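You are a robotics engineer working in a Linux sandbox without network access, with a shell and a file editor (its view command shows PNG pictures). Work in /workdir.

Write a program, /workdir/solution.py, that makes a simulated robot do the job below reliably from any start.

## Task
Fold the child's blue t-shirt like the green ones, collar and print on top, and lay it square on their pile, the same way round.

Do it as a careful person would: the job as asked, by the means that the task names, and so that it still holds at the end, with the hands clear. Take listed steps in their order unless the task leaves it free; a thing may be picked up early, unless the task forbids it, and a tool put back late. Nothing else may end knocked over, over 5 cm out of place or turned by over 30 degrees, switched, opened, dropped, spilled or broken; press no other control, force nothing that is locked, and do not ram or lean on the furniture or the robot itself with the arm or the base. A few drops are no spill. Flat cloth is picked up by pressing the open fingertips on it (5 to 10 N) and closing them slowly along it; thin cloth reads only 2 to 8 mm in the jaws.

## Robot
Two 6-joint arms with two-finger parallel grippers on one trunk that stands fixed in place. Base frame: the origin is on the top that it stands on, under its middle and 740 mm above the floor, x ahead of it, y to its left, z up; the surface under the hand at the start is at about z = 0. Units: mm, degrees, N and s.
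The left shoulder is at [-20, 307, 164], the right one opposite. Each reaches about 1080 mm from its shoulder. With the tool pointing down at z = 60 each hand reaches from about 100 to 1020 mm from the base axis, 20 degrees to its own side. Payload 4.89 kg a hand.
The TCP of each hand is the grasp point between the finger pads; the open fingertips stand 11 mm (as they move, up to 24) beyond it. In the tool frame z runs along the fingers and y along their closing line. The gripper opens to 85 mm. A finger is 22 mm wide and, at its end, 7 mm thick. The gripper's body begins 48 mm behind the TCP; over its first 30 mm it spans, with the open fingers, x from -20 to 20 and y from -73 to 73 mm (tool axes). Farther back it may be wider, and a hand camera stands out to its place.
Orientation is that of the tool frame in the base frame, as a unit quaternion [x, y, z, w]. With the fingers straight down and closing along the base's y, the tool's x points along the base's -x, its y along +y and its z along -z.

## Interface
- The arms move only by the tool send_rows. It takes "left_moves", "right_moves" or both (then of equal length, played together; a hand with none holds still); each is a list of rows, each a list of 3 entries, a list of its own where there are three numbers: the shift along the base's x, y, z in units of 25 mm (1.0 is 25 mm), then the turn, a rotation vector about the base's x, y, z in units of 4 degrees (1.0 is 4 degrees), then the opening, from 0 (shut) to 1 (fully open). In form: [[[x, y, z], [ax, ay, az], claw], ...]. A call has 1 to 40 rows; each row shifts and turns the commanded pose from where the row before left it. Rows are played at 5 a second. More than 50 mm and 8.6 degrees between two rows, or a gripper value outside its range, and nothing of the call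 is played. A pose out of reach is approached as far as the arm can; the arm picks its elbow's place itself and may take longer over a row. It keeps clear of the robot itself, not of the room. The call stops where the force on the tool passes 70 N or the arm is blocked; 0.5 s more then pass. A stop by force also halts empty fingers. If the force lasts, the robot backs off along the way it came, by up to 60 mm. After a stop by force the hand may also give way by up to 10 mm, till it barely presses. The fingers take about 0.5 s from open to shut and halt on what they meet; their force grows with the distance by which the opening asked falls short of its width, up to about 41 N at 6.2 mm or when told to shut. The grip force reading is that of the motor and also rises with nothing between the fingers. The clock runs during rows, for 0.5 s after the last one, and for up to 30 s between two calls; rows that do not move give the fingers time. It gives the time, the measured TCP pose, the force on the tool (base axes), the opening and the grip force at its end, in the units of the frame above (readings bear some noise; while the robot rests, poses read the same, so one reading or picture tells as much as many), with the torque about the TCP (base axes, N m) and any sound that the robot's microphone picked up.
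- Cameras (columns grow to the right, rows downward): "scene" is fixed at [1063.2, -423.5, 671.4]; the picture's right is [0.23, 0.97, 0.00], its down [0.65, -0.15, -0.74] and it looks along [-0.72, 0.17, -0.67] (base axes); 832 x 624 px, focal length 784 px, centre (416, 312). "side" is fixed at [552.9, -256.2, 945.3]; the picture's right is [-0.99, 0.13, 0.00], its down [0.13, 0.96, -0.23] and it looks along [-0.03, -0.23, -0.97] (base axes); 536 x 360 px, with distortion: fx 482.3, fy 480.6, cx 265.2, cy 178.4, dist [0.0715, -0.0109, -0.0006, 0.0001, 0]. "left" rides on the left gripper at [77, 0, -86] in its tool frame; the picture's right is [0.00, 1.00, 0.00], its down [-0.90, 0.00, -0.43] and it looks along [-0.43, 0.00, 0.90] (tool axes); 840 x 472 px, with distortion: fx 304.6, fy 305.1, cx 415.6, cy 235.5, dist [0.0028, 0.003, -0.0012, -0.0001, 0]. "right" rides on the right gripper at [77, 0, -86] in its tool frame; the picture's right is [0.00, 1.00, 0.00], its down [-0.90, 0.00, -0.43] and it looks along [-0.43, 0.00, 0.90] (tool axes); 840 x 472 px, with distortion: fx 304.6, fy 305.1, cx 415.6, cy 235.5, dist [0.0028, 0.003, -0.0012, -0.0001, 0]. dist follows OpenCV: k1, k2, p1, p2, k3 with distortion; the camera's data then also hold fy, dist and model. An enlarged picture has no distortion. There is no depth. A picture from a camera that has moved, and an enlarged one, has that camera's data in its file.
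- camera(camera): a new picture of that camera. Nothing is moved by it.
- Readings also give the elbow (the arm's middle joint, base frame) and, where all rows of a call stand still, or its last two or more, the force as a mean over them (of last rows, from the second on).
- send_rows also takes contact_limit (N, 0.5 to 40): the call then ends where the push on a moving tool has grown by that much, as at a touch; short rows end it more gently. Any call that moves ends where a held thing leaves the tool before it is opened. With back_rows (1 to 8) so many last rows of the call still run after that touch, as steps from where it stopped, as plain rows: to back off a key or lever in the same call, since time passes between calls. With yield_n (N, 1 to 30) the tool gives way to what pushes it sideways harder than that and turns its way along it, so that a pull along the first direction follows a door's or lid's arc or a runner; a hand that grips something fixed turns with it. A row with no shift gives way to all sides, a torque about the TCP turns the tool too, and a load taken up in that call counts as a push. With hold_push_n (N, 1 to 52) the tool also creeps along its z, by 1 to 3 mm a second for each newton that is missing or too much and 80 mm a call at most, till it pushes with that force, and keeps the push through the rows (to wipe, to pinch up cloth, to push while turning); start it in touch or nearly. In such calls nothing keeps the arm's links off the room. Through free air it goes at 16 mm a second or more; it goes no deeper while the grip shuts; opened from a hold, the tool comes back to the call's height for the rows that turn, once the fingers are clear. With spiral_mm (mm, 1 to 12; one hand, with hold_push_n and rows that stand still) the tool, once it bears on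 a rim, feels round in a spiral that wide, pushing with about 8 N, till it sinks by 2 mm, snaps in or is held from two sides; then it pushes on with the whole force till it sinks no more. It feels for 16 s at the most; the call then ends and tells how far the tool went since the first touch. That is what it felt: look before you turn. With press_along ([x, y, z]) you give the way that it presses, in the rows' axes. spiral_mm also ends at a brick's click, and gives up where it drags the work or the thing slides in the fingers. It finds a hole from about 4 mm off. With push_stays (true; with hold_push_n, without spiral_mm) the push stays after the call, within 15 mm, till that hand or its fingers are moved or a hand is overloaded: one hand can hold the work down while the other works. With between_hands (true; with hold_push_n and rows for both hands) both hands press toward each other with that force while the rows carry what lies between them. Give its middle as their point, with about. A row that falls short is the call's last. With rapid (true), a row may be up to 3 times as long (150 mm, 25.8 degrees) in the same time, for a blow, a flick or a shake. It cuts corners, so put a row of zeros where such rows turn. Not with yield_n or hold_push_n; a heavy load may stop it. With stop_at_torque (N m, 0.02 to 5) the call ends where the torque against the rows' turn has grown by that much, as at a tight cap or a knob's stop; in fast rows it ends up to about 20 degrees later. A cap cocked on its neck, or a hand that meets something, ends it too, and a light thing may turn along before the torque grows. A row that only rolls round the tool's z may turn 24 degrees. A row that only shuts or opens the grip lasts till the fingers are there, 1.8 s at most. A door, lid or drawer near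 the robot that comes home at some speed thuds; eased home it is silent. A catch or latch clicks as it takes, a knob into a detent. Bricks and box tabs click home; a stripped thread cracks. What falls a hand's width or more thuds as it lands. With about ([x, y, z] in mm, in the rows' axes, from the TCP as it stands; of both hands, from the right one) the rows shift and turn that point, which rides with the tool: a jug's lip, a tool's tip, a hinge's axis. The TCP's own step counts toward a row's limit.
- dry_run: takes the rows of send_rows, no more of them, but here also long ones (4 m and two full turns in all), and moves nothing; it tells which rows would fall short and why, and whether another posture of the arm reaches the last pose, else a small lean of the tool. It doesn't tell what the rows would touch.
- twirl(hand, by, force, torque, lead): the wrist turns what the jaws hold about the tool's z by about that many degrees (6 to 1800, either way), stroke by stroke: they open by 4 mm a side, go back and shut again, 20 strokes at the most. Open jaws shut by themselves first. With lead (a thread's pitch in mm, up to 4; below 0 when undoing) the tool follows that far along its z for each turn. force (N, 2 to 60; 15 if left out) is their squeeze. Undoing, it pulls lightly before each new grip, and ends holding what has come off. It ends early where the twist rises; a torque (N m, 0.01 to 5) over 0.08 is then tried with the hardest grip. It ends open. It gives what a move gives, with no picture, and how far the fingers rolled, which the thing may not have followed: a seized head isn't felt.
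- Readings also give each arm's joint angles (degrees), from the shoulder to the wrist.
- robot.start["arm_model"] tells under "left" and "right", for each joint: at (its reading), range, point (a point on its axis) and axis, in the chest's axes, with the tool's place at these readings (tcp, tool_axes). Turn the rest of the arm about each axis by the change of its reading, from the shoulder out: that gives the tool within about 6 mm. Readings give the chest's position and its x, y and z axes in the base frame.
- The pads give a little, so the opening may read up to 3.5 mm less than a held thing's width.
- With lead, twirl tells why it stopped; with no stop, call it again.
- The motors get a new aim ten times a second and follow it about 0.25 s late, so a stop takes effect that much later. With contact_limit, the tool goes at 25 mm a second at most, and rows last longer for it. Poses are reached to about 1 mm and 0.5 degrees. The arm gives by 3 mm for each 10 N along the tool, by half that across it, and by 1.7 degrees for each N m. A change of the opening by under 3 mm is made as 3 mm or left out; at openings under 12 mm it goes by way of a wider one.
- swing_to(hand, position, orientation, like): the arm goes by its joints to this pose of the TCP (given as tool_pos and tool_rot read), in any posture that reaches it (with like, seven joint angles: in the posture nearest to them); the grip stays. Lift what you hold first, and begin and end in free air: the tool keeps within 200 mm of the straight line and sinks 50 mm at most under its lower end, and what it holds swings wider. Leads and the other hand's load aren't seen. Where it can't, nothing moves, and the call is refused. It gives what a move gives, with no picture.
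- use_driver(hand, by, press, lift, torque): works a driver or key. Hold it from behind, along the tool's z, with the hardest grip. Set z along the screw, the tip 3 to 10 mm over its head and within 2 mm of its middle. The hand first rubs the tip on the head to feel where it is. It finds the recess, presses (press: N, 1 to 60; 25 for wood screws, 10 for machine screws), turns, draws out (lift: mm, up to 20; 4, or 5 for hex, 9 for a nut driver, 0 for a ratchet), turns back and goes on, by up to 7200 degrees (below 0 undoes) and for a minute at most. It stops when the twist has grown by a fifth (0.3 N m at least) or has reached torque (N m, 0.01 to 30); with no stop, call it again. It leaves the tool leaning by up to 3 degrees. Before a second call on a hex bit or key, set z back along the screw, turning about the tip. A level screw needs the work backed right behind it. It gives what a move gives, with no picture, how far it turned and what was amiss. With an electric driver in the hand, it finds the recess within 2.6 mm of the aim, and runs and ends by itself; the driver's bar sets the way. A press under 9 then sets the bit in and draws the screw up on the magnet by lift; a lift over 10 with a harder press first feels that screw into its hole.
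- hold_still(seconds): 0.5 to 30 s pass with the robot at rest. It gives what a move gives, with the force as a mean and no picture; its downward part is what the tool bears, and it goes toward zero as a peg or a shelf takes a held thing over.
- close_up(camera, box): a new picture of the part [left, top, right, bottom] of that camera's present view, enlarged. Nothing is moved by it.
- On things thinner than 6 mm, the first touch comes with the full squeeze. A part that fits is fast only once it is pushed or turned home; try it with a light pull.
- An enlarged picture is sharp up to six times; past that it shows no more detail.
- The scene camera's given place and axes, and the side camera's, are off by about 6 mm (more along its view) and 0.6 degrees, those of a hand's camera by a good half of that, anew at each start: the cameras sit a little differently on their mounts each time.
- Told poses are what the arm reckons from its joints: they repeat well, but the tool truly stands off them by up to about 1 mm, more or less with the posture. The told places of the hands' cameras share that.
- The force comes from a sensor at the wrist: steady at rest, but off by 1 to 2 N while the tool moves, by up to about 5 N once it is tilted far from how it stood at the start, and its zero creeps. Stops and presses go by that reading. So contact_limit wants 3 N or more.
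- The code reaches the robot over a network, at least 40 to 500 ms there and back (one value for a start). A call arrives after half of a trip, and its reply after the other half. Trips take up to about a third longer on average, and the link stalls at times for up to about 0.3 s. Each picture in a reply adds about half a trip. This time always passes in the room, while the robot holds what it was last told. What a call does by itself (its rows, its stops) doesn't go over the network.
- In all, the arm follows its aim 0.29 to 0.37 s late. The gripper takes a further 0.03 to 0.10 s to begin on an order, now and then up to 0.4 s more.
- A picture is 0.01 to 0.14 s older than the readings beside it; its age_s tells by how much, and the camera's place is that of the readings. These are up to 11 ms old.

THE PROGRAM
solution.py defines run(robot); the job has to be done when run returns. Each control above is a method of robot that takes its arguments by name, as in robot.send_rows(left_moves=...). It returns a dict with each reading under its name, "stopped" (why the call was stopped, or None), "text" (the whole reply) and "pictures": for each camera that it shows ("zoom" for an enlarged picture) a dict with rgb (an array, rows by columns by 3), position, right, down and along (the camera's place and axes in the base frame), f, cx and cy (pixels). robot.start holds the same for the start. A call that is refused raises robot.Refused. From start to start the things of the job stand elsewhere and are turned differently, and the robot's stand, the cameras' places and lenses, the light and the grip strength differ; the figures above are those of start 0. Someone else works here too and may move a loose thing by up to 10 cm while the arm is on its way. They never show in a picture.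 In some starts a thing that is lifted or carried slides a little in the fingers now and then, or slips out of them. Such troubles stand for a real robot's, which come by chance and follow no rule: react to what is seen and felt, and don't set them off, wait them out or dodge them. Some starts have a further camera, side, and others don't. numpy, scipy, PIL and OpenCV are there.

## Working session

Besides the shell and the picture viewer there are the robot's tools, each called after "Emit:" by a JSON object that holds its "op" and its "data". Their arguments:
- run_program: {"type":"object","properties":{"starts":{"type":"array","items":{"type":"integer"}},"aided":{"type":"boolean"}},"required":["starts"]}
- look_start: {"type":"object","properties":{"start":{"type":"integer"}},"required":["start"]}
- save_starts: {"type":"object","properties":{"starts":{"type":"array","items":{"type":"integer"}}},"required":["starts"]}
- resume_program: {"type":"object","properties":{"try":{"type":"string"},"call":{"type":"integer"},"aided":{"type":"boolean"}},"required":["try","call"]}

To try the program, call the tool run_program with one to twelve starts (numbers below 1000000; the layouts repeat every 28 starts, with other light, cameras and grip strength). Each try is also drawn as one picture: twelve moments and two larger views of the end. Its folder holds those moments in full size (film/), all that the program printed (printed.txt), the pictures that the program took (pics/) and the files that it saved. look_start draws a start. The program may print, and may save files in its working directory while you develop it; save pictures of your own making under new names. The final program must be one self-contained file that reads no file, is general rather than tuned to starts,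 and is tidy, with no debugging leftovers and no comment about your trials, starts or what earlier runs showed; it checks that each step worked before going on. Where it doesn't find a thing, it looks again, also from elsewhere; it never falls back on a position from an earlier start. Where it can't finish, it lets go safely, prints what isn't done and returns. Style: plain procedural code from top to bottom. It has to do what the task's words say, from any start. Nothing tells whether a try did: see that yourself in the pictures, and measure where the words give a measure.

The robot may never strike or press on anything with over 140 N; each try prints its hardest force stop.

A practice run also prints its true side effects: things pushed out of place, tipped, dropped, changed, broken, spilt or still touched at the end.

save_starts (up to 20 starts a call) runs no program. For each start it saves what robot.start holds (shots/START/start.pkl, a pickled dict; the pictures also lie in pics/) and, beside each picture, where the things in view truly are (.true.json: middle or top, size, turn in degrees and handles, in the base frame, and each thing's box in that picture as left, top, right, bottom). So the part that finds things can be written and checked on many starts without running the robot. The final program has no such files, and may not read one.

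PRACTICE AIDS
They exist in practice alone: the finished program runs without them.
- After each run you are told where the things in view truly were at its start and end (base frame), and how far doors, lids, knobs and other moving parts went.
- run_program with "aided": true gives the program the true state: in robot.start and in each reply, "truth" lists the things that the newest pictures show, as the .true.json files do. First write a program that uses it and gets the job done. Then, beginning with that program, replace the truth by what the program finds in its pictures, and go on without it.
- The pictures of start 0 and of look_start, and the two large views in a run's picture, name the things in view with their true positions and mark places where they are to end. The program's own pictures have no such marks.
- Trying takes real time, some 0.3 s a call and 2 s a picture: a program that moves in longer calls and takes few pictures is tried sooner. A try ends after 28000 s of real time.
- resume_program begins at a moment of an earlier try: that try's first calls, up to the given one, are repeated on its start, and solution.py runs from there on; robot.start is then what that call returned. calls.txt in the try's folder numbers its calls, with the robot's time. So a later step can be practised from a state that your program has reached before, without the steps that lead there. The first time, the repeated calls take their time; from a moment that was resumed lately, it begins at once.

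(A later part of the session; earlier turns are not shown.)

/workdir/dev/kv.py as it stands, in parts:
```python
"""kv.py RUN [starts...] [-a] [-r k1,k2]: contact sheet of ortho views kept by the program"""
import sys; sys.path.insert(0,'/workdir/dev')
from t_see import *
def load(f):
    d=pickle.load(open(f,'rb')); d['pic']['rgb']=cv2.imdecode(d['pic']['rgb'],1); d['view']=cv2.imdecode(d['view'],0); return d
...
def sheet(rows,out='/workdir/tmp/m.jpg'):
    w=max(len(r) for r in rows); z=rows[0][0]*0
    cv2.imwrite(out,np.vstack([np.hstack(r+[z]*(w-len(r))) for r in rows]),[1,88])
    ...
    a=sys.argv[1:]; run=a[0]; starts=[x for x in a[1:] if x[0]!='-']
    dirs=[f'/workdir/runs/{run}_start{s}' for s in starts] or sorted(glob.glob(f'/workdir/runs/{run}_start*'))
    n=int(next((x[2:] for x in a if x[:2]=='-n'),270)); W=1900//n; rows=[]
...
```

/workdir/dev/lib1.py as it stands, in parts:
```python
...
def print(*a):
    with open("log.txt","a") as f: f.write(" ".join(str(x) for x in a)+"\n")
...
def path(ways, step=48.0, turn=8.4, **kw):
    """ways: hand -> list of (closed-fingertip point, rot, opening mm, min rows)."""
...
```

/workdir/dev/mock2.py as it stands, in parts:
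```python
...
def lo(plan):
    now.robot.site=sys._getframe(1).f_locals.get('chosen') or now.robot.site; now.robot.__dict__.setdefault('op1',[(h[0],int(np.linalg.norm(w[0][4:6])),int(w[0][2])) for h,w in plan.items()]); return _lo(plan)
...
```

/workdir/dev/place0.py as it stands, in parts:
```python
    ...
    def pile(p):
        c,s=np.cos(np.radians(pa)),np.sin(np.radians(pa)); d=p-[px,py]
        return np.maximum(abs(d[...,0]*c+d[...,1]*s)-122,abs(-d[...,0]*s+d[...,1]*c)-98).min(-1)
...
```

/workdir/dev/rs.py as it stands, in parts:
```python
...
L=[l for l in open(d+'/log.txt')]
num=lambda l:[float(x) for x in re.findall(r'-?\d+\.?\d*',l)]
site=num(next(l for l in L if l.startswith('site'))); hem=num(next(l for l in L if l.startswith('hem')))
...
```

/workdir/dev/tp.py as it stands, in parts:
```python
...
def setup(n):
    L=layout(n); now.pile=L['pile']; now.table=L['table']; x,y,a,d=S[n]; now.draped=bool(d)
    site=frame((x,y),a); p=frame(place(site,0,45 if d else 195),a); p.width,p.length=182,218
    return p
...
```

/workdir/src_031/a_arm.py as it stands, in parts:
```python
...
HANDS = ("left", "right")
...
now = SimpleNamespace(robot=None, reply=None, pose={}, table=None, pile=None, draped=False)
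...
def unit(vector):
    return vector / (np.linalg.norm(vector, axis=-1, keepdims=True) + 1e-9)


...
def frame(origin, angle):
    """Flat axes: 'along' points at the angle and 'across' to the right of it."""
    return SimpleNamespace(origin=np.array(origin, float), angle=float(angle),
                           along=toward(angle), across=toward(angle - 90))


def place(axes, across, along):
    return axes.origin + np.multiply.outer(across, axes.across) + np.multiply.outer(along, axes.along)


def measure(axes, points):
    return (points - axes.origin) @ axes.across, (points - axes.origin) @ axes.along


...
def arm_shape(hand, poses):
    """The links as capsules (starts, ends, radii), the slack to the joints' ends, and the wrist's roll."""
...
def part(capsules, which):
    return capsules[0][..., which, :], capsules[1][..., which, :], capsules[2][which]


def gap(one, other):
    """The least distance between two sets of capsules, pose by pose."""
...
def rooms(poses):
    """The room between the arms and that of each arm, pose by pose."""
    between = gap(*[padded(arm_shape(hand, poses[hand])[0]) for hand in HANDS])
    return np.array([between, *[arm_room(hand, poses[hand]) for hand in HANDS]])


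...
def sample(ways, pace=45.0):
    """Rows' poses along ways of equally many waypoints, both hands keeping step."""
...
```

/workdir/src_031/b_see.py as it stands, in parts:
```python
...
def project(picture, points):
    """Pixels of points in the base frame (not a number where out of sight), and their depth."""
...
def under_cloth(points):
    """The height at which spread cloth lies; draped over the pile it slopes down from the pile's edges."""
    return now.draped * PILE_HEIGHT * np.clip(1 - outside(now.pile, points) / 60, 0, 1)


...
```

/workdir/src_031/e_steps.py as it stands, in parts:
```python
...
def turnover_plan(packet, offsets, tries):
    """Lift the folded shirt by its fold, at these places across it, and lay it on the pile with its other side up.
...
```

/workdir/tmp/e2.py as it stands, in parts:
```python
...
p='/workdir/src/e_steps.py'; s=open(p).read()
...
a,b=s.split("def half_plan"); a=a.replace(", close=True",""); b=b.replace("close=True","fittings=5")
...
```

View /workdir/tmp/m.jpg

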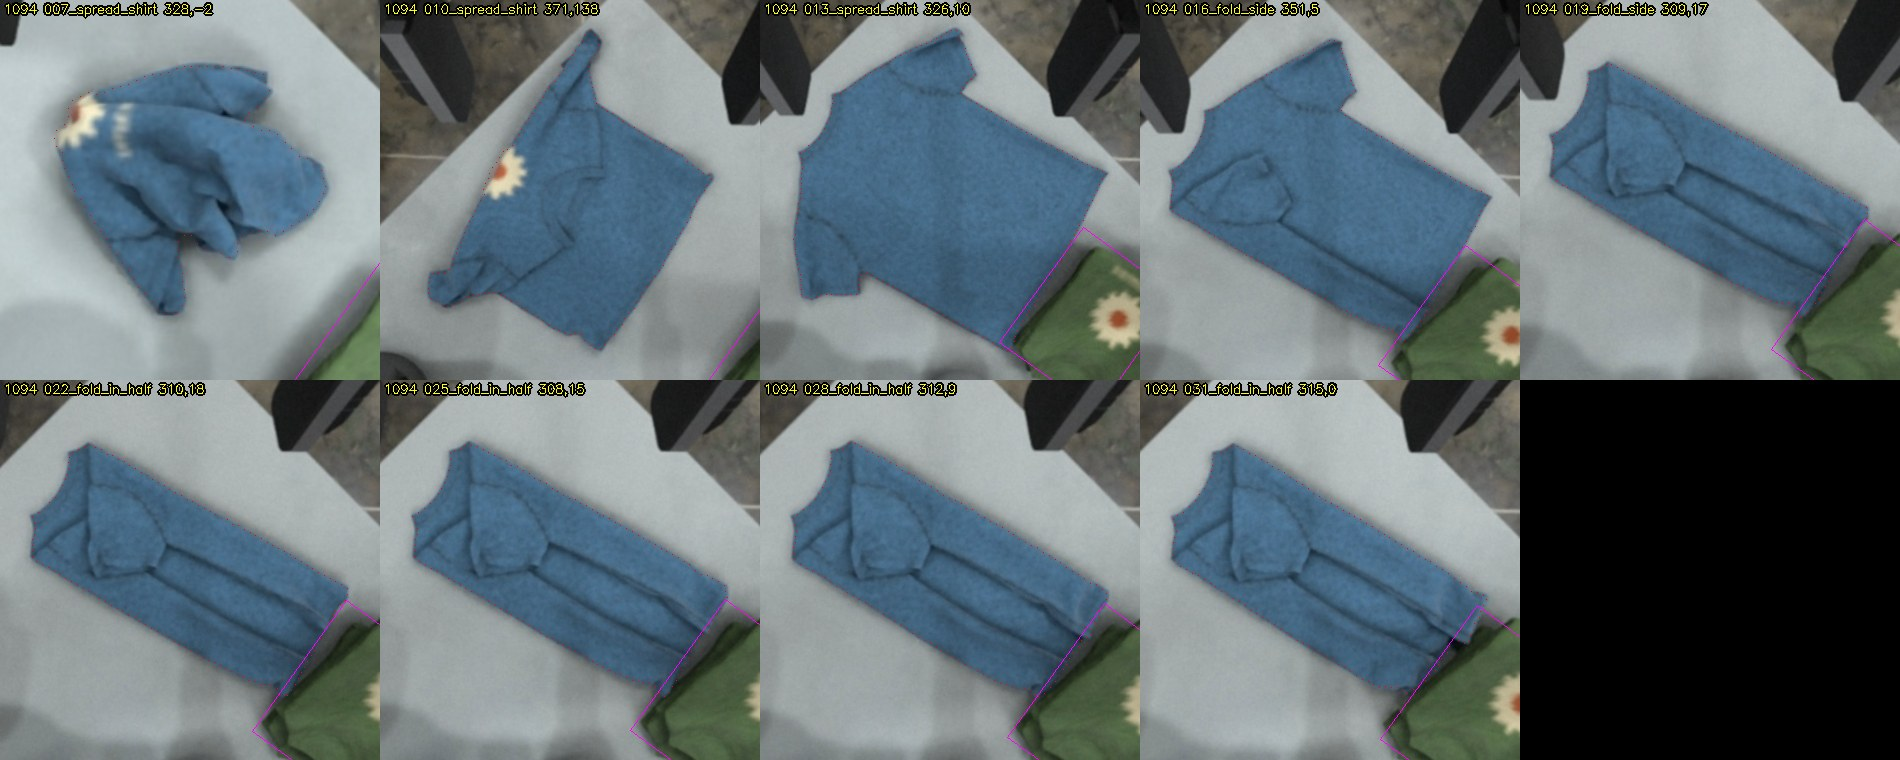

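```bash
cd /workdir; awk '/^strip/{c++} c>=1 && c<=2' runs/031_start1094/log.txt | cut -c1-220; for s in 1096 1100 1102 1105 1107 1108 1109 1110 1112 1097 1101; do echo == $s; awk '/^packet/{c=1} /^pulls/{c=0} c' runs/031_start$s/log.txt | grep -E "^plan|^dry|w[0-9]\.[0-9]" | cut -c1-230 | awk 'NR<=2 || /#/' | head -5; done
```

```text
strip (206 -160) 61 435
plan 13 (left (156 -121 47 -29 0.8 -0.5 32) (344 217 20 -29 -17 -31 0.0)) (right (267 -184 47 151 -3.4 1.9 32) (456 157 20 151 -17 -31 0.0))
  #75 t=219.2 real 15 (l (156 -121 140) w32.4 F (-0.4 0.0 0.1) off1) (r (267 -186 140) w32.4 F (-0.8 0.2 0.0) off2) 
  pic 20 still_there left
still left 0.0 25132
  pic 21 still_there right
still right 0.0 25388
dry every row is in reach
  #79 t=223.0 real 3 (l (156 -121 70) w32.4 F (0.1 0.4 0.6) off1) (r (267 -186 71) w32.4 F (-0.5 -0.4 0.5) off1) 
  #80 t=224.7 real 5 (l (156 -121 64) w32.4 F (0.1 0.0 0.9) off1) (r (267 -186 65) w32.4 F (-0.7 0.1 0.4) off2) 
  #81 t=226.6 real 11 (l (155 -121 61) w32.4 F (-0.4 1.1 4.4) off0) (r (267 -186 57) w32.4 F (-0.6 0.0 0.4) off0) 
  #82 t=228.9 real 14 (l (155 -121 58) w32.4 F (-0.7 0.2 4.1) off0) (r (267 -186 46) w32.0 F (0.9 1.2 2.8) off0) 
  #83 t=231.6 real 16 (l (155 -121 57) w32.8 F (-2.3 -0.5 5.7) off0) (r (268 -186 42) w32.0 F (0.7 1.9 4.1) off0) 
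  #84 t=235.1 real 34 (l (155 -121 59) w32.8 F (-1.2 1.1 7.9) off0) (r (268 -186 34) w32.0 F (0.4 1.2 1.1) off0) 
  #85 t=238.3 real 38 (l (156 -121 60) w0.0 F (-0.7 -0.4 7.5) off0) (r (267 -186 34) w0.0 F (-0.4 0.0 -0.4) off0) 
  #86 t=241.7 real 33 (l (156 -120 147) w32.0 F (0.3 -0.1 -0.4) off1) (r (268 -187 124) w32.0 F (-0.5 -0.3 0.1) off1) 
  #87 t=250.2 real 13 (l (435 100 402) w83.9 F (-0.7 -1.0 -0.5) off1) (r (-23 -884 443) w83.5 F (-0.6 -0.2 0.1) off2) 
  pic 22 fold_in_half left
strip (209 -159) 61 431
plan 14 (left (161 -114 47 -29 2.9 -1.6 37) (337 205 20 -29 -17 -31 0.0)) (right (270 -177 47 151 -0.5 0.3 37) (449 147 20 151 -17 -31 0.0))
  #89 t=260.8 real 15 (l (160 -112 140) w37.1 F (0.4 0.0 0.4) off1) (r (269 -177 139) w36.7 F (-0.7 -0.3 0.5) off2) 
  pic 23 still_there left
still left 0.0 25300
  pic 24 still_there right
still right 0.0 25228
dry every row is in reach
  #93 t=264.7 real 3 (l (160 -113 71) w37.1 F (0.7 -0.2 1.0) off1) (r (270 -177 69) w36.7 F (0.1 0.1 0.5) off1) 
  #94 t=266.4 real 3 (l (160 -112 66) w37.1 F (0.2 0.0 0.6) off1) (r (269 -178 63) w36.7 F (-1.1 0.0 0.6) off1) 
  #95 t=268.3 real 7 (l (160 -112 62) w37.1 F (0.2 0.5 2.6) off0) (r (269 -178 55) w36.7 F (-0.3 -0.1 0.3) off0) 
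  #96 t=270.6 real 10 (l (160 -112 59) w37.1 F (2.2 -0.2 6.4) off0) (r (269 -178 42) w36.7 F (-0.4 -0.1 0.3) off0) 
  #97 t=273.3 real 20 (l (160 -113 59) w37.4 F (1.7 -0.6 6.9) off0) (r (269 -177 27) w36.7 F (-0.9 0.1 4.4) off0) 
  #98 t=276.8 real 40 (l (160 -113 59) w37.4 F (1.7 -0.9 6.5) off0) (r (270 -177 26) w37.1 F (-1.4 -0.1 7.1) off0) 
  #99 t=283.7 real 101 (l (159 -113 61) w0.0 F (0.3 -0.9 7.5) off0) (r (270 -177 28) w5.9 F (-0.1 0.9 5.5) off0) 
  #100 t=286.9 real 38 (l (158 -111 148) w36.7 F (0.5 0.0 0.2) off0) (r (269 -177 116) w37.4 F (-0.3 -0.2 0.3) off1) 
  #101 t=295.7 real 14 (l (436 100 401) w84.2 F (-0.2 -1.0 -0.4) off1) (r (-24 -884 445) w85.0 F (-0.6 -0.1 0.2) off2) 
  pic 25 fold_in_half left
== 1096
plan -3.6 (left (325 48 10 90 -0.0 -3.4 40) (442 -570 61 47 12 -47 0.0)) (right (325 -74 10 90 0.0 23 40) (340 -638 61 11 -21 37 0.0))
dry every row is in reach
  #94 t=257.9 real 56 (l (325 50 32) w6.4 F (-0.4 0.4 7.7) off0) (r (324 -84 33) w6.4 F (0.2 0.4 6.8) off0) 
  #95 t=267.1 real 153 (l (346 -271 321) w6.0 F (-0.5 0.5 -0.8) off0) (r (262 -372 320) w6.0 F (0.7 0.7 0.9) off1) 
  #96 t=269.4 real 30 (l (313 -371 321) w6.0 F (-0.3 -0.6 -1.9) off1) (r (214 -452 321) w6.0 F (1.0 0.6 0.1) off1) 
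== 1100
plan -0.4 (left (337 56 10 92 0.0 -0.8 40) (420 -510 61 59 3.6 -26 0.0)) (right (341 -72 10 92 -0.7 23 40) (327 -597 61 26 -30 30 0.0))
dry every row is in reach
  #94 t=256.1 real 65 (l (337 58 31) w7.6 F (-0.6 -0.1 7.2) off0) (r (341 -82 34) w8.4 F (1.0 -0.2 6.6) off0) 
  #95 t=265.1 real 127 (l (310 -245 317) w6.7 F (0.2 0.3 -0.6) off0) (r (238 -360 314) w7.3 F (0.7 -1.0 -0.8) off1) 
  #96 t=267.6 real 35 (l (266 -340 317) w6.7 F (0.3 0.3 -0.1) off2) (r (177 -439 315) w7.3 F (1.1 -1.1 -0.6) off2) 
== 1102
plan -2.9 (left (341 41 10 92 0.1 -4.1 40) (423 -571 60 62 7.2 -46 0.0)) (right (345 -80 10 92 -0.8 23 40) (340 -659 60 24 -33 30 0.0))
dry every row is in reach
  #91 t=239.3 real 52 (l (341 43 32) w6.5 F (-0.2 0.0 7.9) off0) (r (344 -90 34) w6.8 F (-1.5 -0.4 6.8) off0) 
  #92 t=248.4 real 240 (l (300 -339 305) w5.9 F (0.1 -0.3 -0.1) off1) (r (232 -450 304) w5.9 F (-0.5 0.0 1.0) off1) 
  #93 t=250.4 real 26 (l (267 -418 304) w5.9 F (0.3 -0.2 0.1) off1) (r (190 -520 304) w5.9 F (0.4 -0.8 1.5) off1) 
== 1105
plan 3.4 (left (394 33 10 -159 -1.1 -0.4 40) (462 -571 60 -111 16 -51 0.0)) (right (274 -12 10 21 2.0 0.8 40) (376 -666 60 22 -38 28 0.0))
dry every row is in reach
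  #86 t=241.8 real 64 (l (395 33 32) w8.4 F (-0.8 0.6 7.0) off0) (r (274 -12 32) w8.1 F (1.5 0.5 5.2) off0) 
  #87 t=250.8 real 211 (l (324 -365 305) w7.3 F (-0.4 -0.5 0.0) off0) (r (236 -464 305) w7.6 F (0.2 0.4 0.6) off1) 
  #88 t=252.8 real 26 (l (301 -422 304) w7.3 F (-0.6 -0.8 0.2) off1) (r (221 -530 305) w7.6 F (0.4 0.8 0.2) off1) 
== 1107
plan 15 (left (177 38 10 -88 0.0 0.0 40) (325 91 59 -18 -16 -47 0.0)) (right (181 -109 16 92 0.0 0.0 40) (464 44 59 162 -16 -47 0.0))
dry every row is in reach
  #102 t=224.9 real 51 (l (177 39 32) w7.2 F (-0.2 -0.4 8.2) off0) (r (181 -109 32) w8.1 F (-0.6 -0.7 10) off0) 
  #103 t=231.8 real 125 (l (259 -100 299) w6.8 F (0.0 0.3 -0.4) off0) (r (399 -149 300) w7.2 F (0.5 -0.8 0.5) off1) 
  #106 t=238.3 real 115 (l (329 108 74) w6.4 F (1.5 0.7 -0.1) off2) (r (469 60 75) w6.8 F (1.3 -1.0 1.4) off2) 
== 1108
plan 7.4 (left (325 -35 10 -104 0.0 0.0 40) (482 387 61 -15 -3.9 -53 0.0)) (right (293 -162 10 76 0.0 0.0 40) (607 354 61 150 35 -4.3 0.0))
dry every row is in reach
  #91 t=228.3 real 43 (l (324 -34 32) w7.5 F (0.6 -0.6 5.8) off0) (r (292 -163 32) w7.3 F (-0.8 0.0 6.9) off0) 
  #92 t=236.5 real 142 (l (423 171 320) w7.3 F (1.1 -1.3 -0.5) off1) (r (549 134 320) w6.5 F (-1.2 -1.2 -0.1) off0) 
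  #95 t=242.3 real 91 (l (483 407 75) w6.8 F (3.0 -4.1 -0.1) off1) (r (593 354 82) w6.5 F (-1.6 -0.7 3.1) off1) 
== 1109
plan 2.2 (left (400 44 10 -165 -4.6 -1.2 40) (513 -507 61 -106 4.9 -38 0.0)) (right (283 13 10 15 7.9 2.1 40) (451 -611 61 39 -42 18 0.0))
dry every row is in reach
  #86 t=218.6 real 51 (l (400 45 32) w7.3 F (0.0 0.8 5.7) off0) (r (279 11 32) w8.1 F (0.4 0.9 6.6) off0) 
  #87 t=227.4 real 113 (l (345 -310 319) w6.7 F (-0.2 -0.2 -0.6) off0) (r (269 -409 318) w7.3 F (-0.5 1.2 1.0) off0) 
  #88 t=229.6 real 30 (l (316 -384 319) w6.7 F (0.1 -0.2 -1.4) off2) (r (259 -501 318) w7.3 F (0.2 1.7 0.8) off1) 
== 1110
plan 10 (left (137 51 10 -82 0.0 0.0 40) (512 123 61 -34 -28 -42 0.0)) (right (154 -78 10 98 0.0 0.0 40) (621 50 61 146 -12 -29 0.0))
dry every row is in reach
  #94 t=237.8 real 117 (l (138 51 33) w7.3 F (0.3 0.6 8.9) off0) (r (153 -78 32) w6.9 F (0.2 0.2 6.8) off0) 
  #95 t=245.2 real 106 (l (389 -61 318) w6.9 F (0.7 0.0 -0.2) off1) (r (497 -135 318) w6.3 F (-0.7 0.4 0.6) off1) 
  #98 t=252.2 real 87 (l (522 139 77) w6.3 F (2.0 -3.0 -0.8) off1) (r (624 62 82) w6.3 F (-1.6 0.0 1.9) off1) 
== 1112
plan 13 (left (155 58 10 -81 0.2 -1.5 40) (488 87 60 -41 -29 -39 0.0)) (right (173 -54 10 99 -0.1 0.9 40) (574 13 60 137 -30 -30 0.0))
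dry every row is in reach
  #95 t=207.9 real 57 (l (155 60 33) w7.5 F (-1.0 -0.6 7.8) off0) (r (173 -54 33) w6.4 F (0.3 0.8 7.9) off0) 
  #96 t=214.9 real 113 (l (350 -73 308) w6.7 F (-1.1 0.0 0.5) off0) (r (437 -147 307) w6.1 F (-0.5 0.5 -0.8) off1) 
  #99 t=221.0 real 99 (l (497 102 76) w6.7 F (-1.3 0.7 1.0) off1) (r (584 25 77) w6.1 F (-1.2 0.4 -0.2) off1) 
== 1097
plan 15 (left (149 98 10 -89 0.0 0.0 40) (468 172 60 -43 -34 -37 0.0)) (right (151 -34 10 91 0.0 0.0 40) (564 82 60 137 -20 -28 0.0))
dry every row is in reach
  #95 t=220.9 real 64 (l (149 98 32) w8.8 F (0.1 0.1 8.2) off0) (r (151 -35 32) w7.5 F (0.8 -1.3 7.8) off0) 
  #96 t=228.0 real 110 (l (324 17 306) w7.1 F (0.1 -0.7 -0.9) off1) (r (420 -74 307) w7.1 F (-0.2 -0.3 -0.6) off1) 
  #99 t=234.4 real 91 (l (480 185 75) w7.1 F (-1.5 -3.0 0.1) off1) (r (572 92 79) w7.1 F (1.0 -1.0 0.2) off1) 
== 1101
plan 15 (left (155 70 10 -87 0.0 0.0 40) (530 91 60 -68 -46 -19 0.0)) (right (161 -57 10 93 0.0 0.0 40) (579 -26 60 112 -46 -19 0.0))
dry every row is in reach
  #98 t=210.5 real 44 (l (155 70 32) w7.6 F (0.0 -0.3 7.1) off0) (r (161 -57 32) w7.6 F (-0.6 1.4 4.9) off0) 
  #99 t=217.6 real 116 (l (329 8.0 312) w6.9 F (0.4 -0.2 -0.1) off1) (r (378 -109 312) w6.9 F (-0.1 0.6 -1.8) off1) 
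  #102 t=224.0 real 97 (l (547 98 76) w6.3 F (0.9 -1.1 0.3) off1) (r (596 -20 76) w6.9 F (0.6 1.9 -1.0) off1) 
```

```bash
cd /workdir; export OMP_NUM_THREADS=1 OPENBLAS_NUM_THREADS=1; cat > dev/st.py <<'E'
"""st.py RUN [starts]: strip before the half fold, packet, and end, upright"""
import sys; sys.path.insert(0,'/workdir/dev')
from kv import *
import re
run=sys.argv[1]; n=310; T=[]
starts=[x for x in sys.argv[2:] if x[0]!='-'] or [d.split('start')[-1] for d in sorted(glob.glob(f'/workdir/runs/{run}_start*'))]
def up(f,ax,half,z):
    k=load(f); p=k['pic']; u=np.linspace(-half,half,n); G=place(ax,*np.meshgrid(u,-u)); now.pile=k['pile']; now.draped=k['draped']
    q=np.nan_to_num(project(p,np.dstack([G,z+(under_cloth(G) if z<30 else 0*G[...,0])]))[0],nan=-9).astype(np.float32)
    im=cv2.remap(p['rgb'][...,::-1].copy(),q[...,0],q[...,1],cv2.INTER_CUBIC)
    return np.clip(im*(190/np.percentile(im,85)),0,255).astype(np.uint8)
for s in starts:
    d=f'/workdir/runs/{run}_start{s}'; k=None; t=[]; st=None
    for l in open(d+'/log.txt'):
        if l.startswith('  pic'): k=glob.glob(d+'/k_%03d_*'%int(l.split()[1]))[0]
        v=[float(x) for x in re.findall(r'-?\d+\.?\d*',l)]
        if l.startswith('strip') and not t: a=frame(v[:2],v[2]); t.append(up(k,frame(place(a,0,215),a.angle),235,7))
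        if l.startswith('packet') and len(t)==1: a=frame(v[:2],v[2]); t.append(up(k,frame(place(a,0,112),a.angle),150,15))
        if l.startswith('pulls') and len(t)==2: t.append(up(k,load(k)['pile'],150,54))
    if not t: continue
    cv2.putText(t[0],s,(5,18),0,.6,(0,0,255),2)
    T.append(t+[t[0]*0]*(3-len(t)))
sheet([sum(T[i:i+2],[]) for i in range(0,len(T),2)])
E
python dev/st.py 031 1096 1100 1102 1105 1108 1109 1107 1110 1097 1101
```

```text
(no output)
```

View /workdir/tmp/m.jpg

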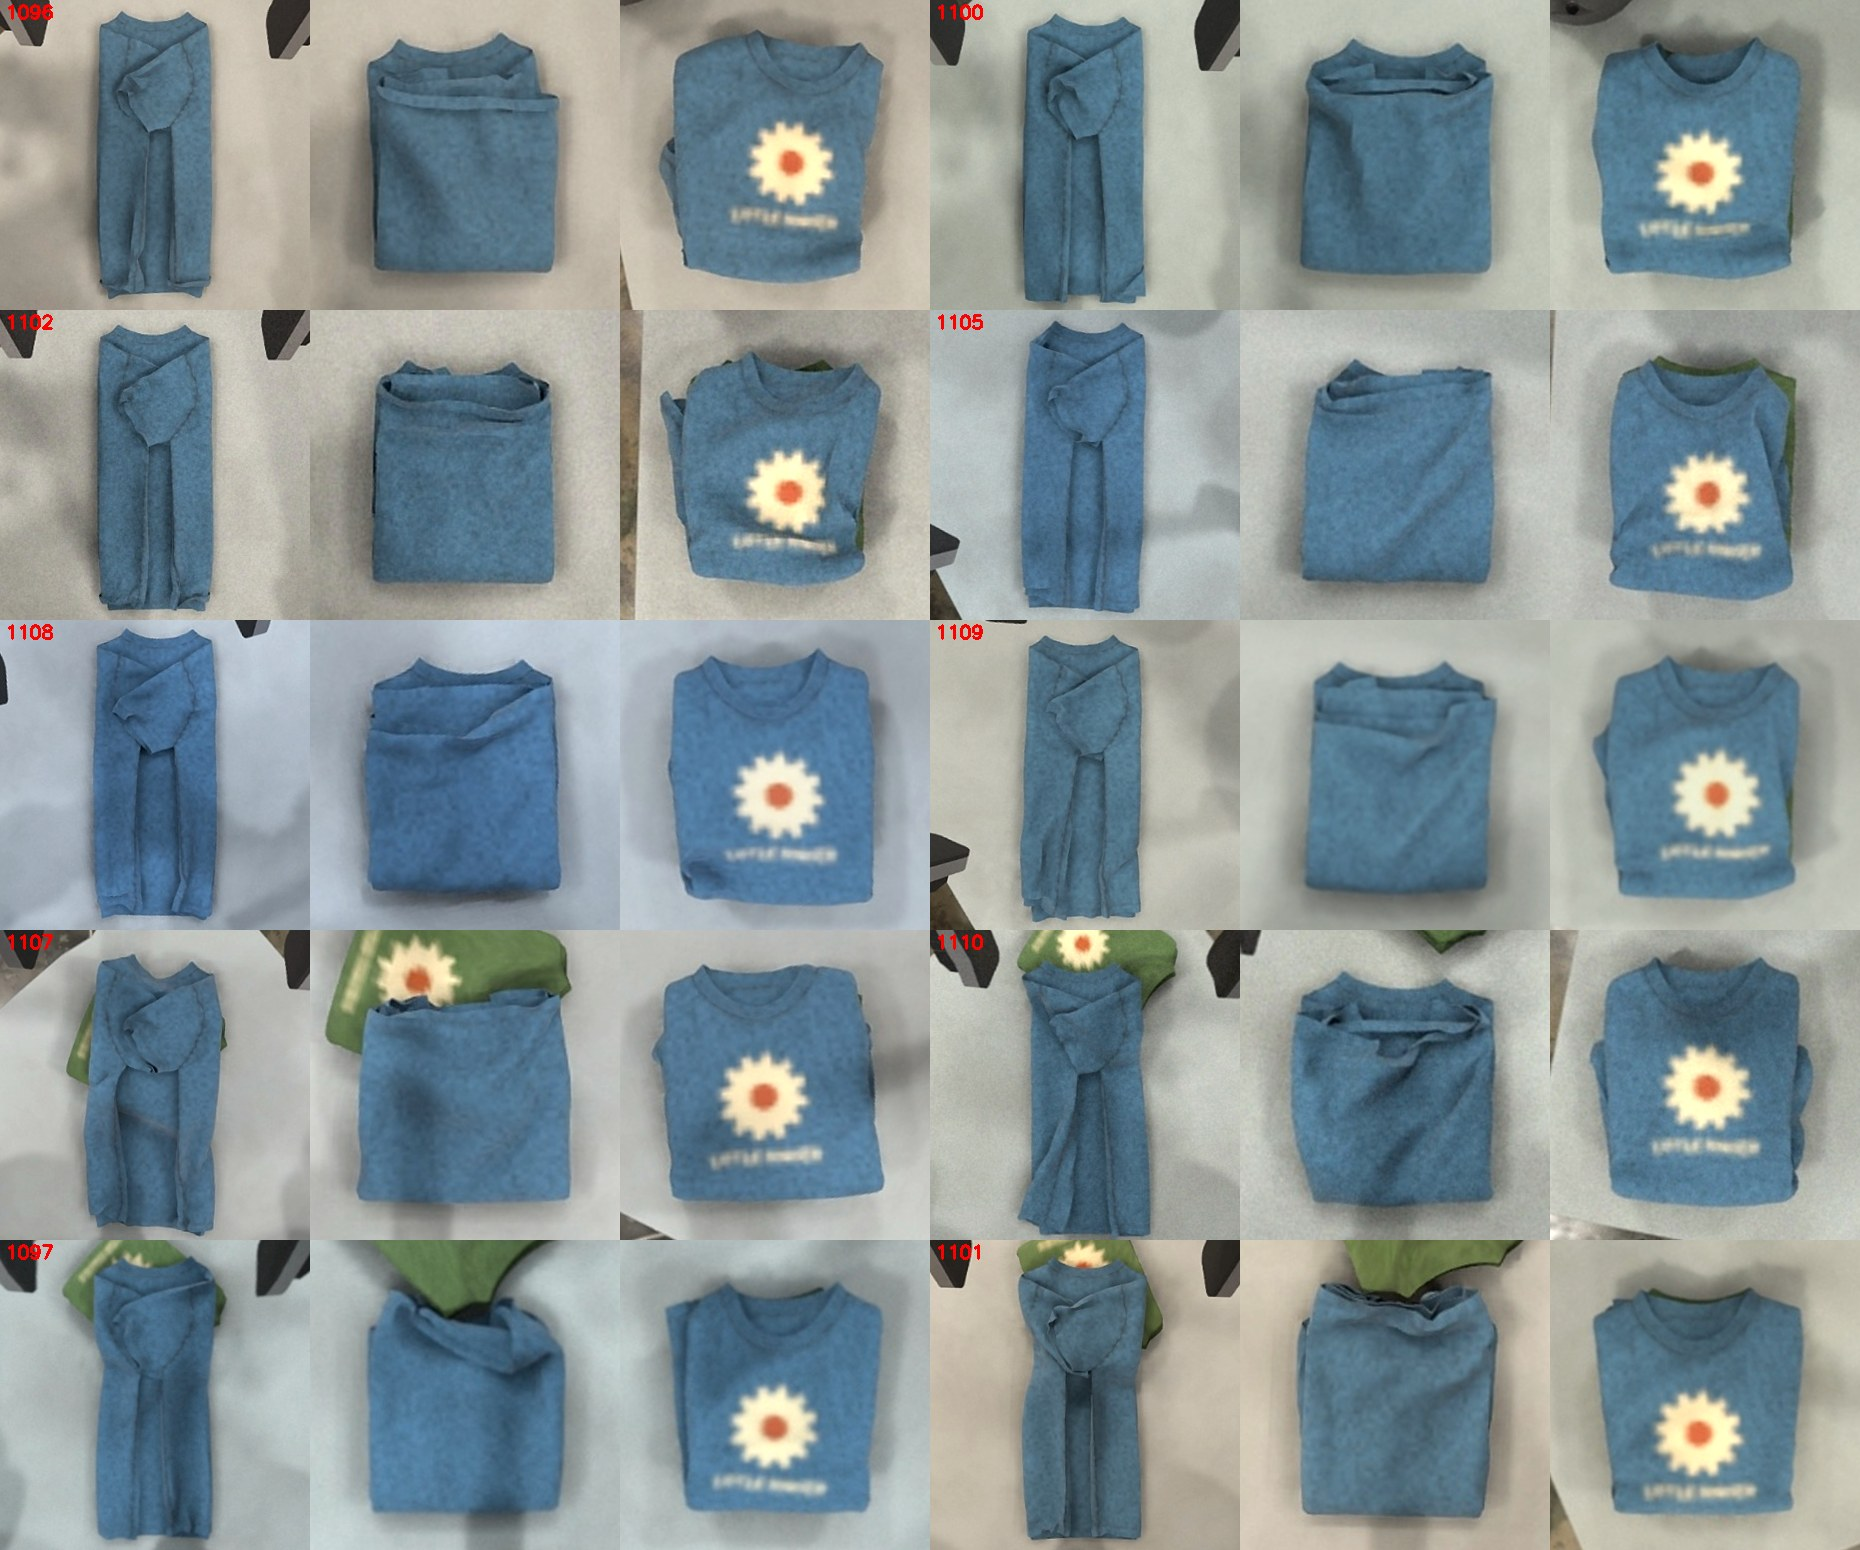

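```bash
cd /workdir; ls runs/031_start1096/ runs/031_start1096/film | head -70; cat shots/2/pics/000_scene.true.json | head -60; for d in runs/023_start* runs/025_start*; do echo $d; awk '/^packet/{c=1} c && /^   T|^packet|^pulls/' $d/log.txt | cut -c1-170 | uniq; done
```

```text
runs/031_start1096/:
calls.txt
film
film.png
k_000_survey.pkl
k_001_survey.pkl
k_002_survey.pkl
k_003_survey.pkl
k_004_look_at_pile.pkl
k_005_spread_shirt.pkl
k_006_still_there.pkl
k_007_still_there.pkl
k_008_spread_shirt.pkl
k_009_spread_shirt.pkl
k_010_still_there.pkl
k_011_still_there.pkl
k_012_spread_shirt.pkl
k_013_spread_shirt.pkl
k_014_still_there.pkl
k_015_still_there.pkl
k_016_fold_side.pkl
k_017_fold_side.pkl
k_018_still_there.pkl
k_019_still_there.pkl
k_020_fold_side.pkl
k_021_still_there.pkl
k_022_still_there.pkl
k_023_fold_in_half.pkl
k_024_still_there.pkl
k_025_still_there.pkl
k_026_glance.pkl
k_027_glance.pkl
k_028_look_on_pile.pkl
log.txt
pics
printed.txt
solution.py

runs/031_start1096/film:
00_0s.png
01_16s.png
02_66s.png
03_85s.png
04_100s.png
05_120s.png
06_145s.png
07_164s.png
08_188s.png
09_220s.png
10_267s.png
11_288s.png
{"time_s": 0.0, "things": [{"name": "blue t-shirt", "centre": [356.0, 7.0, 21.0], "corners": [[449.0, -79.0, 3.0], [388.0, 128.0, 19.0], [202.0, 29.0, 3.0], [331.0, -141.0, 5.0]], "top_z": 67.0, "own_corners": [[320.0, -14.0, 3.0], [325.0, -37.0, 2.0], [428.0, -57.0, 1.0], [219.0, 4.0, 2.0]], "lies_open": 0.28, "neck": [324.0, 44.0, 1.0], "box": [349, 400, 590, 565]}]}runs/023_start1010
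packet (255 110) 12 182 223 11 185 37572
   T ((462 93 16) (448 188 7.0) (386 76 5.0) (350 181 14) (466 141 2.0)) 0.27 39
   T ((43 -174 75) (96 -151 95) (-30 -142 139) (53 -90 148) (12 -132 83)) 0.11 310
   T ((41 -176 75) (91 -161 95) (-31 -142 140) (54 -91 147) (10 -132 83)) 0.11 310
   T ((41 -176 43) (103 -168 43) (44 -205 82) (119 -143 52) (39 -148 45)) 0.20 98
pulls (20 32 22 26) 9.1
   T ((41 -176 43) (103 -168 43) (44 -205 82) (119 -143 52) (39 -148 45)) 0.20 98
   T ((26 -177 43) (100 -169 43) (25 -227 62) (101 -145 53) (10 -162 47)) 0.22 94
pulls (22 11 33 46) 20
   T ((26 -177 43) (100 -169 43) (25 -227 62) (101 -145 53) (10 -162 47)) 0.22 94
   T ((26 -176 43) (100 -169 43) (30 -188 63) (100 -137 44) (33 -123 30)) 0.25 86
pulls (20 11 23 0.7) 15
   T ((26 -176 43) (100 -169 43) (30 -188 63) (100 -137 44) (33 -123 30)) 0.25 86
   T ((27 -177 45) (102 -169 43) (40 -186 65) (102 -137 44) (40 -117 37)) 0.26 81
pulls (29 15 10 0.0) 10
   T ((27 -177 45) (102 -169 43) (40 -186 65) (102 -137 44) (40 -117 37)) 0.26 81
   T ((27 -180 45) (102 -170 43) (39 -190 65) (102 -142 42) (40 -123 41)) 0.26 86
pulls (15 13 15 0.0) 5.5
runs/023_start1019
packet (322 -73) -1.9 172 218 -1.1 180 36144
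   T ((521 -113 5.0) (532 -49 8.0) (441 -134 12) (440 -40 20) (532 -81 2.0)) 0.27 34
   T ((184 -496 99) (234 -456 97) (147 -486 149) (236 -438 174) (181 -450 79)) 0.09 308
   T ((184 -496 99) (234 -456 97) (147 -486 149) (235 -438 174) (181 -450 79)) 0.09 308
   T ((217 -519 46) (251 -456 51) (244 -534 69) (314 -466 50) (209 -461 41)) 0.27 80
pulls (4.7 0.4 8.2 0.0) 4.4
runs/023_start1024
runs/023_start1033
packet (139 -42) 0.9 182 211 1.0 189 36204
   T ((346 -87 42) (337 5.0 14) (263 -92 7.0) (243 -5.0 11) (327 -47 15)) 0.26 49
   T ((417 -162 86) (323 -50 99) (382 -161 149) (341 -95 174) (361 -139 90)) 0.10 302
   T ((437 -155 53) (349 -24 53) (453 -96 62) (422 -25 60) (393 -112 43)) 0.28 79
pulls (6.2 0.0 3.9 0.0) -0.0
runs/023_start1043
packet (332 25) -73 176 207 -73 179 34932
   T ((366 -180 2.0) (411 -168 2.0) (303 -95 5.0) (411 -51 16) (388 -159 2.0)) 0.25 42
   T ((348 -588 73) (341 -533 83) (278 -569 154) (352 -494 169) (335 -528 71)) 0.09 296
   T ((340 -591 72) (333 -534 83) (274 -571 156) (349 -495 169) (329 -532 71)) 0.09 296
   T ((345 -595 43) (356 -539 55) (384 -624 75) (429 -528 51) (335 -532 44)) 0.25 81
pulls (11 5.3 8.8 0.0) 6.2
   T ((345 -595 43) (356 -539 55) (384 -624 75) (429 -528 51) (335 -532 44)) 0.25 81
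   T ((345 -596 43) (357 -543 55) (386 -630 74) (430 -532 51) (337 -540 43)) 0.26 80
pulls (5.7 0.0 13 5.8) 4.5
   T ((345 -596 43) (357 -543 55) (386 -630 74) (430 -532 51) (337 -540 43)) 0.26 80
   T ((345 -596 44) (359 -542 54) (390 -628 74) (434 -529 51) (338 -538 43)) 0.26 79
pulls (12 5.1 3.3 2.1) 3.3
runs/023_start1051
packet (215 -54) -0.8 183 223 -2.2 190 38608
   T ((395 -101 47) (382 -11 54) (321 -106 47) (328 -13 55) (420 -55 44)) 0.28 79
   T ((395 -101 47) (382 -11 53) (322 -107 47) (328 -14 55) (421 -55 44)) 0.28 79
packet (215 -54) 0.9 180 223 -2.2 189 38412
   T ((395 -101 47) (382 -11 53) (322 -107 47) (328 -14 55) (421 -55 44)) 0.28 79
   T ((388 -74 126) (361 -66 107) (370 -164 82) (326 -85 85) (379 -85 46)) 0.13 298
   T ((388 -73 126) (361 -65 107) (370 -164 82) (326 -85 85) (379 -85 46)) 0.13 298
   T ((398 -78 43) (322 -44 46) (384 -145 66) (323 -91 51) (379 -85 43)) 0.22 122
pulls (39 0.0 55 9.4) 23
   T ((398 -78 43) (322 -44 46) (384 -145 66) (323 -91 51) (379 -85 43)) 0.22 122
   T ((396 -69 43) (322 -38 46) (395 -106 65) (321 -85 53) (379 -84 43)) 0.25 93
pulls (38 0.0 8.9 0.0) 6.3
   T ((396 -69 43) (322 -38 46) (395 -106 65) (321 -85 53) (379 -84 43)) 0.25 93
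   T ((396 -69 43) (327 -35 46) (406 -100 57) (330 -77 59) (379 -84 43)) 0.25 94
pulls (1.8 0.3 27 5.0) -0.3
   T ((396 -69 43) (327 -35 46) (406 -100 57) (330 -77 59) (379 -84 43)) 0.25 94
   T ((396 -67 43) (327 -35 45) (405 -90 60) (327 -76 57) (379 -84 43)) 0.26 87
pulls (21 3.2 6.8 3.2) -3.2
   T ((396 -67 43) (327 -35 45) (405 -90 60) (327 -76 57) (379 -84 43)) 0.26 87
   T ((396 -67 43) (329 -33 45) (413 -88 54) (335 -70 60) (379 -84 43)) 0.25 91
pulls (0.0 6.3 16 12) -6.3
   T ((396 -67 43) (329 -33 45) (413 -88 54) (335 -70 60) (379 -84 43)) 0.25 91
   T ((394 -63 43) (329 -32 45) (411 -82 57) (331 -68 60) (378 -82 43)) 0.27 87
runs/025_start1064
packet (317 34) -71 179 220 -72 183 37264
   T ((350 -172 7.0) (399 -148 4.0) (308 -100 13) (408 -58 18) (391 -163 2.0)) 0.27 40
   T ((279 -594 99) (304 -559 112) (248 -571 165) (304 -509 167) (292 -543 82)) 0.10 309
   T ((284 -595 99) (307 -558 112) (250 -571 164) (306 -509 168) (296 -542 83)) 0.10 309
   T ((305 -623 52) (339 -570 44) (352 -640 69) (395 -549 51) (307 -552 43)) 0.27 81
pulls (11 1.5 7.8 10) 7.7
   T ((305 -623 52) (339 -570 44) (352 -640 69) (395 -549 51) (307 -552 43)) 0.27 81
   T ((303 -626 51) (339 -570 45) (354 -643 69) (395 -550 51) (305 -557 43)) 0.27 80
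pulls (6.7 0.0 6.7 11) 2.5
runs/025_start1065
packet (342 -17) 19 171 219 17 174 35140
   T ((548 22 6.0) (524 63 4.0) (466 -34 13) (430 48 20) (541 38 2.0)) 0.25 45
   T ((248 -425 103) (279 -380 109) (216 -386 185) (286 -362 188) (257 -384 103)) 0.11 307
   T ((249 -424 102) (280 -379 109) (216 -386 185) (287 -362 188) (257 -384 103)) 0.11 307
   T ((245 -437 53) (307 -425 49) (249 -503 75) (329 -479 64) (277 -429 49)) 0.23 92
pulls (6.6 1.7 6.2 16) -1.4
   T ((245 -437 53) (307 -425 49) (249 -503 75) (329 -479 64) (277 -429 49)) 0.23 92
   T ((244 -433 50) (314 -414 44) (258 -491 74) (333 -479 60) (279 -415 43)) 0.24 94
pulls (6.5 7.9 3.4 0.0) 1.3
runs/025_start1067
packet (327 25) -72 179 209 -74 182 34968
   T ((359 -175 4.0) (416 -161 5.0) (324 -93 14) (405 -54 17) (380 -164 2.0)) 0.26 40
   T ((253 -427 93) (292 -389 95) (240 -415 169) (298 -352 187) (263 -400 91)) 0.10 297
   T ((259 -432 93) (295 -390 95) (243 -418 169) (298 -352 187) (265 -403 91)) 0.11 297
   T ((262 -453 46) (311 -397 49) (319 -477 63) (385 -416 50) (284 -406 51)) 0.25 85
pulls (7.2 0.0 11 22) 7.1
   T ((262 -453 46) (311 -397 49) (319 -477 63) (385 -416 50) (284 -406 51)) 0.25 85
   T ((263 -450 45) (312 -381 47) (316 -470 64) (386 -415 50) (290 -373 48)) 0.26 91
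pulls (10 0.0 10 0.2) 8.8
runs/025_start1079
packet (146 -23) -3.4 185 203 -6.0 197 35476
   T ((331 -100 65) (337 -9.0 47) (233 -77 21) (249 -6.0 34) (333 -45 47)) 0.26 85
   T ((374 -82 72) (300 -51 67) (353 -157 121) (329 -103 89) (339 -129 56)) 0.12 285
   T ((370 -83 71) (298 -55 66) (354 -159 121) (327 -107 88) (338 -133 56)) 0.13 285
   T ((389 -71 51) (295 -41 43) (381 -94 82) (336 -88 53) (345 -130 41)) 0.24 99
pulls (26 24 23 4.0) 22
   T ((389 -71 51) (295 -41 43) (381 -94 82) (336 -88 53) (345 -130 41)) 0.24 99
   T ((394 -66 52) (300 -39 43) (397 -85 79) (347 -83 54) (360 -124 43)) 0.25 95
pulls (11 6.5 17 14) 11
   T ((394 -66 52) (300 -39 43) (397 -85 79) (347 -83 54) (360 -124 43)) 0.25 95
   T ((392 -66 51) (299 -34 43) (391 -79 80) (343 -80 54) (356 -119 43)) 0.26 93
pulls (12 12 7.9 3.4) 7.9
runs/025_start1080
packet (337 -139) 2.5 190 228 0.0 196 39936
   T ((536 -181 7.0) (529 -108 4.0) (454 -188 5.0) (417 -111 24) (549 -134 2.0)) 0.28 38
   T ((550 148 111) (491 169 123) (525 121 191) (472 170 235) (464 107 103)) 0.11 318
   T ((550 149 111) (489 172 124) (525 122 190) (471 171 235) (464 110 103)) 0.11 318
   T ((560 216 46) (497 226 50) (566 249 82) (505 304 50) (494 182 53)) 0.27 97
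pulls (0.0 10 0.0 8.9) 0.0
   T ((560 216 46) (497 226 50) (566 249 82) (505 304 50) (494 182 53)) 0.27 97
   T ((559 217 43) (497 224 49) (570 243 76) (505 303 50) (500 178 48)) 0.27 88
pulls (2.9 7.4 2.9 14) 2.9
   T ((559 217 43) (497 224 49) (570 243 76) (505 303 50) (500 178 48)) 0.27 88
   T ((558 217 43) (496 222 48) (560 240 78) (504 303 50) (483 178 53)) 0.28 91
pulls (5.1 17 5.1 1.1) 5.1
   T ((558 217 43) (496 222 48) (560 240 78) (504 303 50) (483 178 53)) 0.28 91
   T ((562 215 43) (500 221 46) (571 235 74) (506 300 50) (504 169 52)) 0.29 87
pulls (4.6 2.5 4.6 14) 4.6
runs/025_start1090
packet (328 -8.4) 3.6 179 218 2.0 181 36848
   T ((525 -44 7.0) (530 27 6.0) (443 -54 5.0) (436 18 15) (530 -20 2.0)) 0.27 43
   T ((239 -407 116) (275 -363 97) (209 -389 181) (266 -372 192) (236 -397 103)) 0.10 305
   T ((237 -408 116) (274 -365 97) (208 -388 182) (265 -372 192) (233 -397 103)) 0.11 305
   T ((269 -439 59) (306 -377 58) (302 -464 85) (352 -428 52) (266 -433 49)) 0.25 90
pulls (1.5 0.5 4.2 12) 1.5
   T ((269 -439 59) (306 -377 58) (302 -464 85) (352 -428 52) (266 -433 49)) 0.25 90
   T ((270 -439 57) (307 -363 53) (300 -458 83) (352 -427 52) (270 -417 43)) 0.26 89
pulls (2.5 0.0 4.6 2.5) 2.5
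```

```bash
cd /workdir/dev; export OMP_NUM_THREADS=1 OPENBLAS_NUM_THREADS=1; cat > tp3.py <<'E'
from tp import *
for n in [int(a) for a in sys.argv[1:] if a[0]!='-'] or range(28):
    p=setup(n); t=time.time(); plan,m=sol.turnover_plan(p,np.array([-65,65]),0)
    goal=frame(place(now.pile,0,p.length/2+3),now.pile.angle+180)
    print(n,'merit %.0f room %s cpu %.0f'%(m,rooms(sample(plan,20)).min(1).astype(int),time.time()-t))
    for h,w in plan.items():
        w=w[-13:][[0,2,4,6,8,10,12]]
        print('  ',h[0],'z',w[:,2].astype(int).tolist(),'fw',(w[:,4:6]@goal.along).astype(int).tolist(),'out',(np.sign(measure(goal,w[:,:2])[0])*(w[:,4:6]@goal.across)).astype(int).tolist(),'tw',((w[:,3]-goal.angle)%180-90).astype(int).tolist())
    c=[]
    for i in range(-13,0):
        L,Rr=plan['left'][i],plan['right'][i]; u=unit(L[:2]-Rr[:2]); a=measure(goal,L[:2])[1]
        top=np.array([np.r_[L[:2]+26*u,L[2]],np.r_[(L[:2]+Rr[:2])/2,L[2]],np.r_[Rr[:2]-26*u,L[2]]]); lo=top.copy(); lo[:,:2]-=max(a,0)*goal.along; lo[:,2]=max(L[2]-204,42)
        c.append(min(gap(part(arm_shape(h,plan[h][i][None])[0],slice(7)),(top[None],lo[None],np.zeros(3)))[0] for h in HANDS))
    print('   cloth',np.array(c).astype(int).tolist(),flush=True)
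E
(python tp3.py 4 8 10 13 > ../tmp/a1.txt & python tp3.py 17 16 3 1 7 > ../tmp/a2.txt; wait); cat ../tmp/a1.txt ../tmp/a2.txt
```

```text
4 merit 3 room [17 16 14] cpu 9
   l z [288, 235, 219, 182, 135, 86, 60] fw [7, 9, 9, 15, 21, 32, 40] out [-1, -4, -4, -7, -11, -13, -14] tw [0, 1, 3, 7, 11, 13, 14]
   r z [288, 235, 219, 182, 135, 86, 60] fw [-20, -16, -15, -17, -25, -36, -40] out [-3, -1, -1, -3, -5, -5, -4] tw [-2, -4, -8, -10, -13, -16, -17]
   cloth [18, 22, 25, 49, 63, 77, 85, 85, 85, 85, 85, 85, 85]
8 merit 0 room [17 17 16] cpu 9
   l z [288, 235, 219, 182, 135, 86, 60] fw [2, 6, 1, 1, 6, 13, 20] out [-6, -13, -13, -13, -15, -17, -13] tw [-2, -5, -1, 3, 6, 10, 10]
   r z [288, 235, 219, 182, 135, 86, 60] fw [-25, -25, -26, -24, -24, -33, -42] out [-5, 9, 1, -2, -3, -2, 0] tw [-1, -1, -3, -6, -9, -10, -12]
   cloth [-44, -19, 13, 16, 24, 37, 47, 47, 47, 47, 47, 47, 47]
10 merit -2 room [17 17 41] cpu 9
   l z [288, 235, 219, 182, 135, 86, 60] fw [7, 8, 7, 10, 14, 24, 31] out [-8, -11, -15, -19, -24, -26, -29] tw [-3, -5, -2, 4, 9, 13, 12]
   r z [288, 235, 219, 182, 135, 86, 60] fw [-22, -24, -19, -19, -24, -35, -42] out [0, 8, 2, 0, -1, 1, 3] tw [-4, -4, -6, -7, -10, -11, -16]
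   cloth [10, 19, 30, 44, 56, 71, 87, 94, 94, 94, 94, 94, 94]
13 merit -2 room [17 16 55] cpu 9
   l z [288, 235, 219, 182, 135, 86, 60] fw [9, 9, 10, 15, 22, 32, 41] out [-9, -12, -13, -16, -18, -21, -24] tw [0, 2, 5, 8, 11, 16, 18]
   r z [288, 235, 219, 182, 135, 86, 60] fw [-19, -16, -14, -16, -24, -38, -46] out [-5, -4, -3, -3, -1, 3, 6] tw [-3, -3, -5, -10, -16, -21, -23]
   cloth [40, 40, 39, 63, 84, 102, 118, 120, 120, 120, 120, 120, 110]
17 merit 5 room [17 17 28] cpu 10
   l z [288, 235, 219, 182, 135, 86, 60] fw [4, 6, 3, 2, 5, 12, 19] out [-9, -10, -14, -21, -27, -32, -31] tw [0, 2, 6, 9, 10, 14, 17]
   r z [288, 235, 219, 182, 135, 86, 60] fw [-18, -14, -14, -17, -25, -37, -45] out [-6, -5, -2, 0, 1, 4, 5] tw [-3, -5, -7, -11, -13, -16, -18]
   cloth [78, 77, 76, 102, 124, 144, 156, 156, 156, 156, 156, 156, 156]
16 merit 8 room [ 18 134  17] cpu 10
   l z [288, 235, 219, 182, 135, 86, 60] fw [-13, -12, -19, -27, -37, -45, -50] out [-1, -4, -6, -6, -7, -8, -11] tw [0, 0, 0, 0, 0, 0, 0]
   r z [288, 235, 219, 182, 135, 86, 60] fw [-10, -5, -3, -3, -3, 0, 2] out [0, -1, 0, 3, 12, 20, 28] tw [0, 0, -2, -7, -11, -15, -16]
   cloth [225, 224, 223, 223, 223, 223, 223, 223, 218, 213, 209, 191, 172]
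3 merit 8 room [25 17 16] cpu 5
   l z [288, 235, 219, 182, 135, 86, 60] fw [-4, 0, -1, -4, -3, 1, 7] out [-5, -6, -8, -11, -18, -24, -21] tw [1, 5, 10, 13, 14, 14, 14]
   r z [288, 235, 219, 182, 135, 86, 60] fw [-17, -18, -21, -23, -26, -34, -39] out [-4, -5, -2, 0, 0, 0, 1] tw [-1, -2, -6, -10, -12, -14, -16]
   cloth [12, 10, 10, 41, 68, 91, 92, 92, 92, 92, 92, 92, 92]
1 merit -2 room [17 17 17] cpu 9
   l z [288, 235, 219, 182, 135, 86, 60] fw [7, 13, 11, 11, 18, 27, 34] out [-1, -3, -5, -5, -9, -10, -10] tw [-9, -14, -9, -2, 1, 7, 10]
   r z [288, 235, 219, 182, 135, 86, 60] fw [-28, -22, -25, -26, -30, -39, -44] out [4, 17, 11, 2, -4, -10, -18] tw [-2, -10, -14, -14, -7, -2, 0]
   cloth [-27, -11, 5, 14, 18, 24, 33, 44, 48, 48, 48, 48, 48]
7 merit -1 room [17 11 52] cpu 9
   l z [288, 235, 219, 182, 135, 86, 60] fw [13, 12, 6, 10, 18, 30, 43] out [-21, -22, -28, -32, -33, -38, -45] tw [5, 4, 6, 8, 10, 9, 7]
   r z [288, 235, 219, 182, 135, 86, 60] fw [-14, -11, -12, -17, -26, -40, -49] out [0, 1, 2, 3, 3, 6, 8] tw [-7, -7, -9, -13, -18, -23, -24]
   cloth [129, 130, 127, 151, 172, 190, 201, 205, 212, 209, 179, 154, 138]
```

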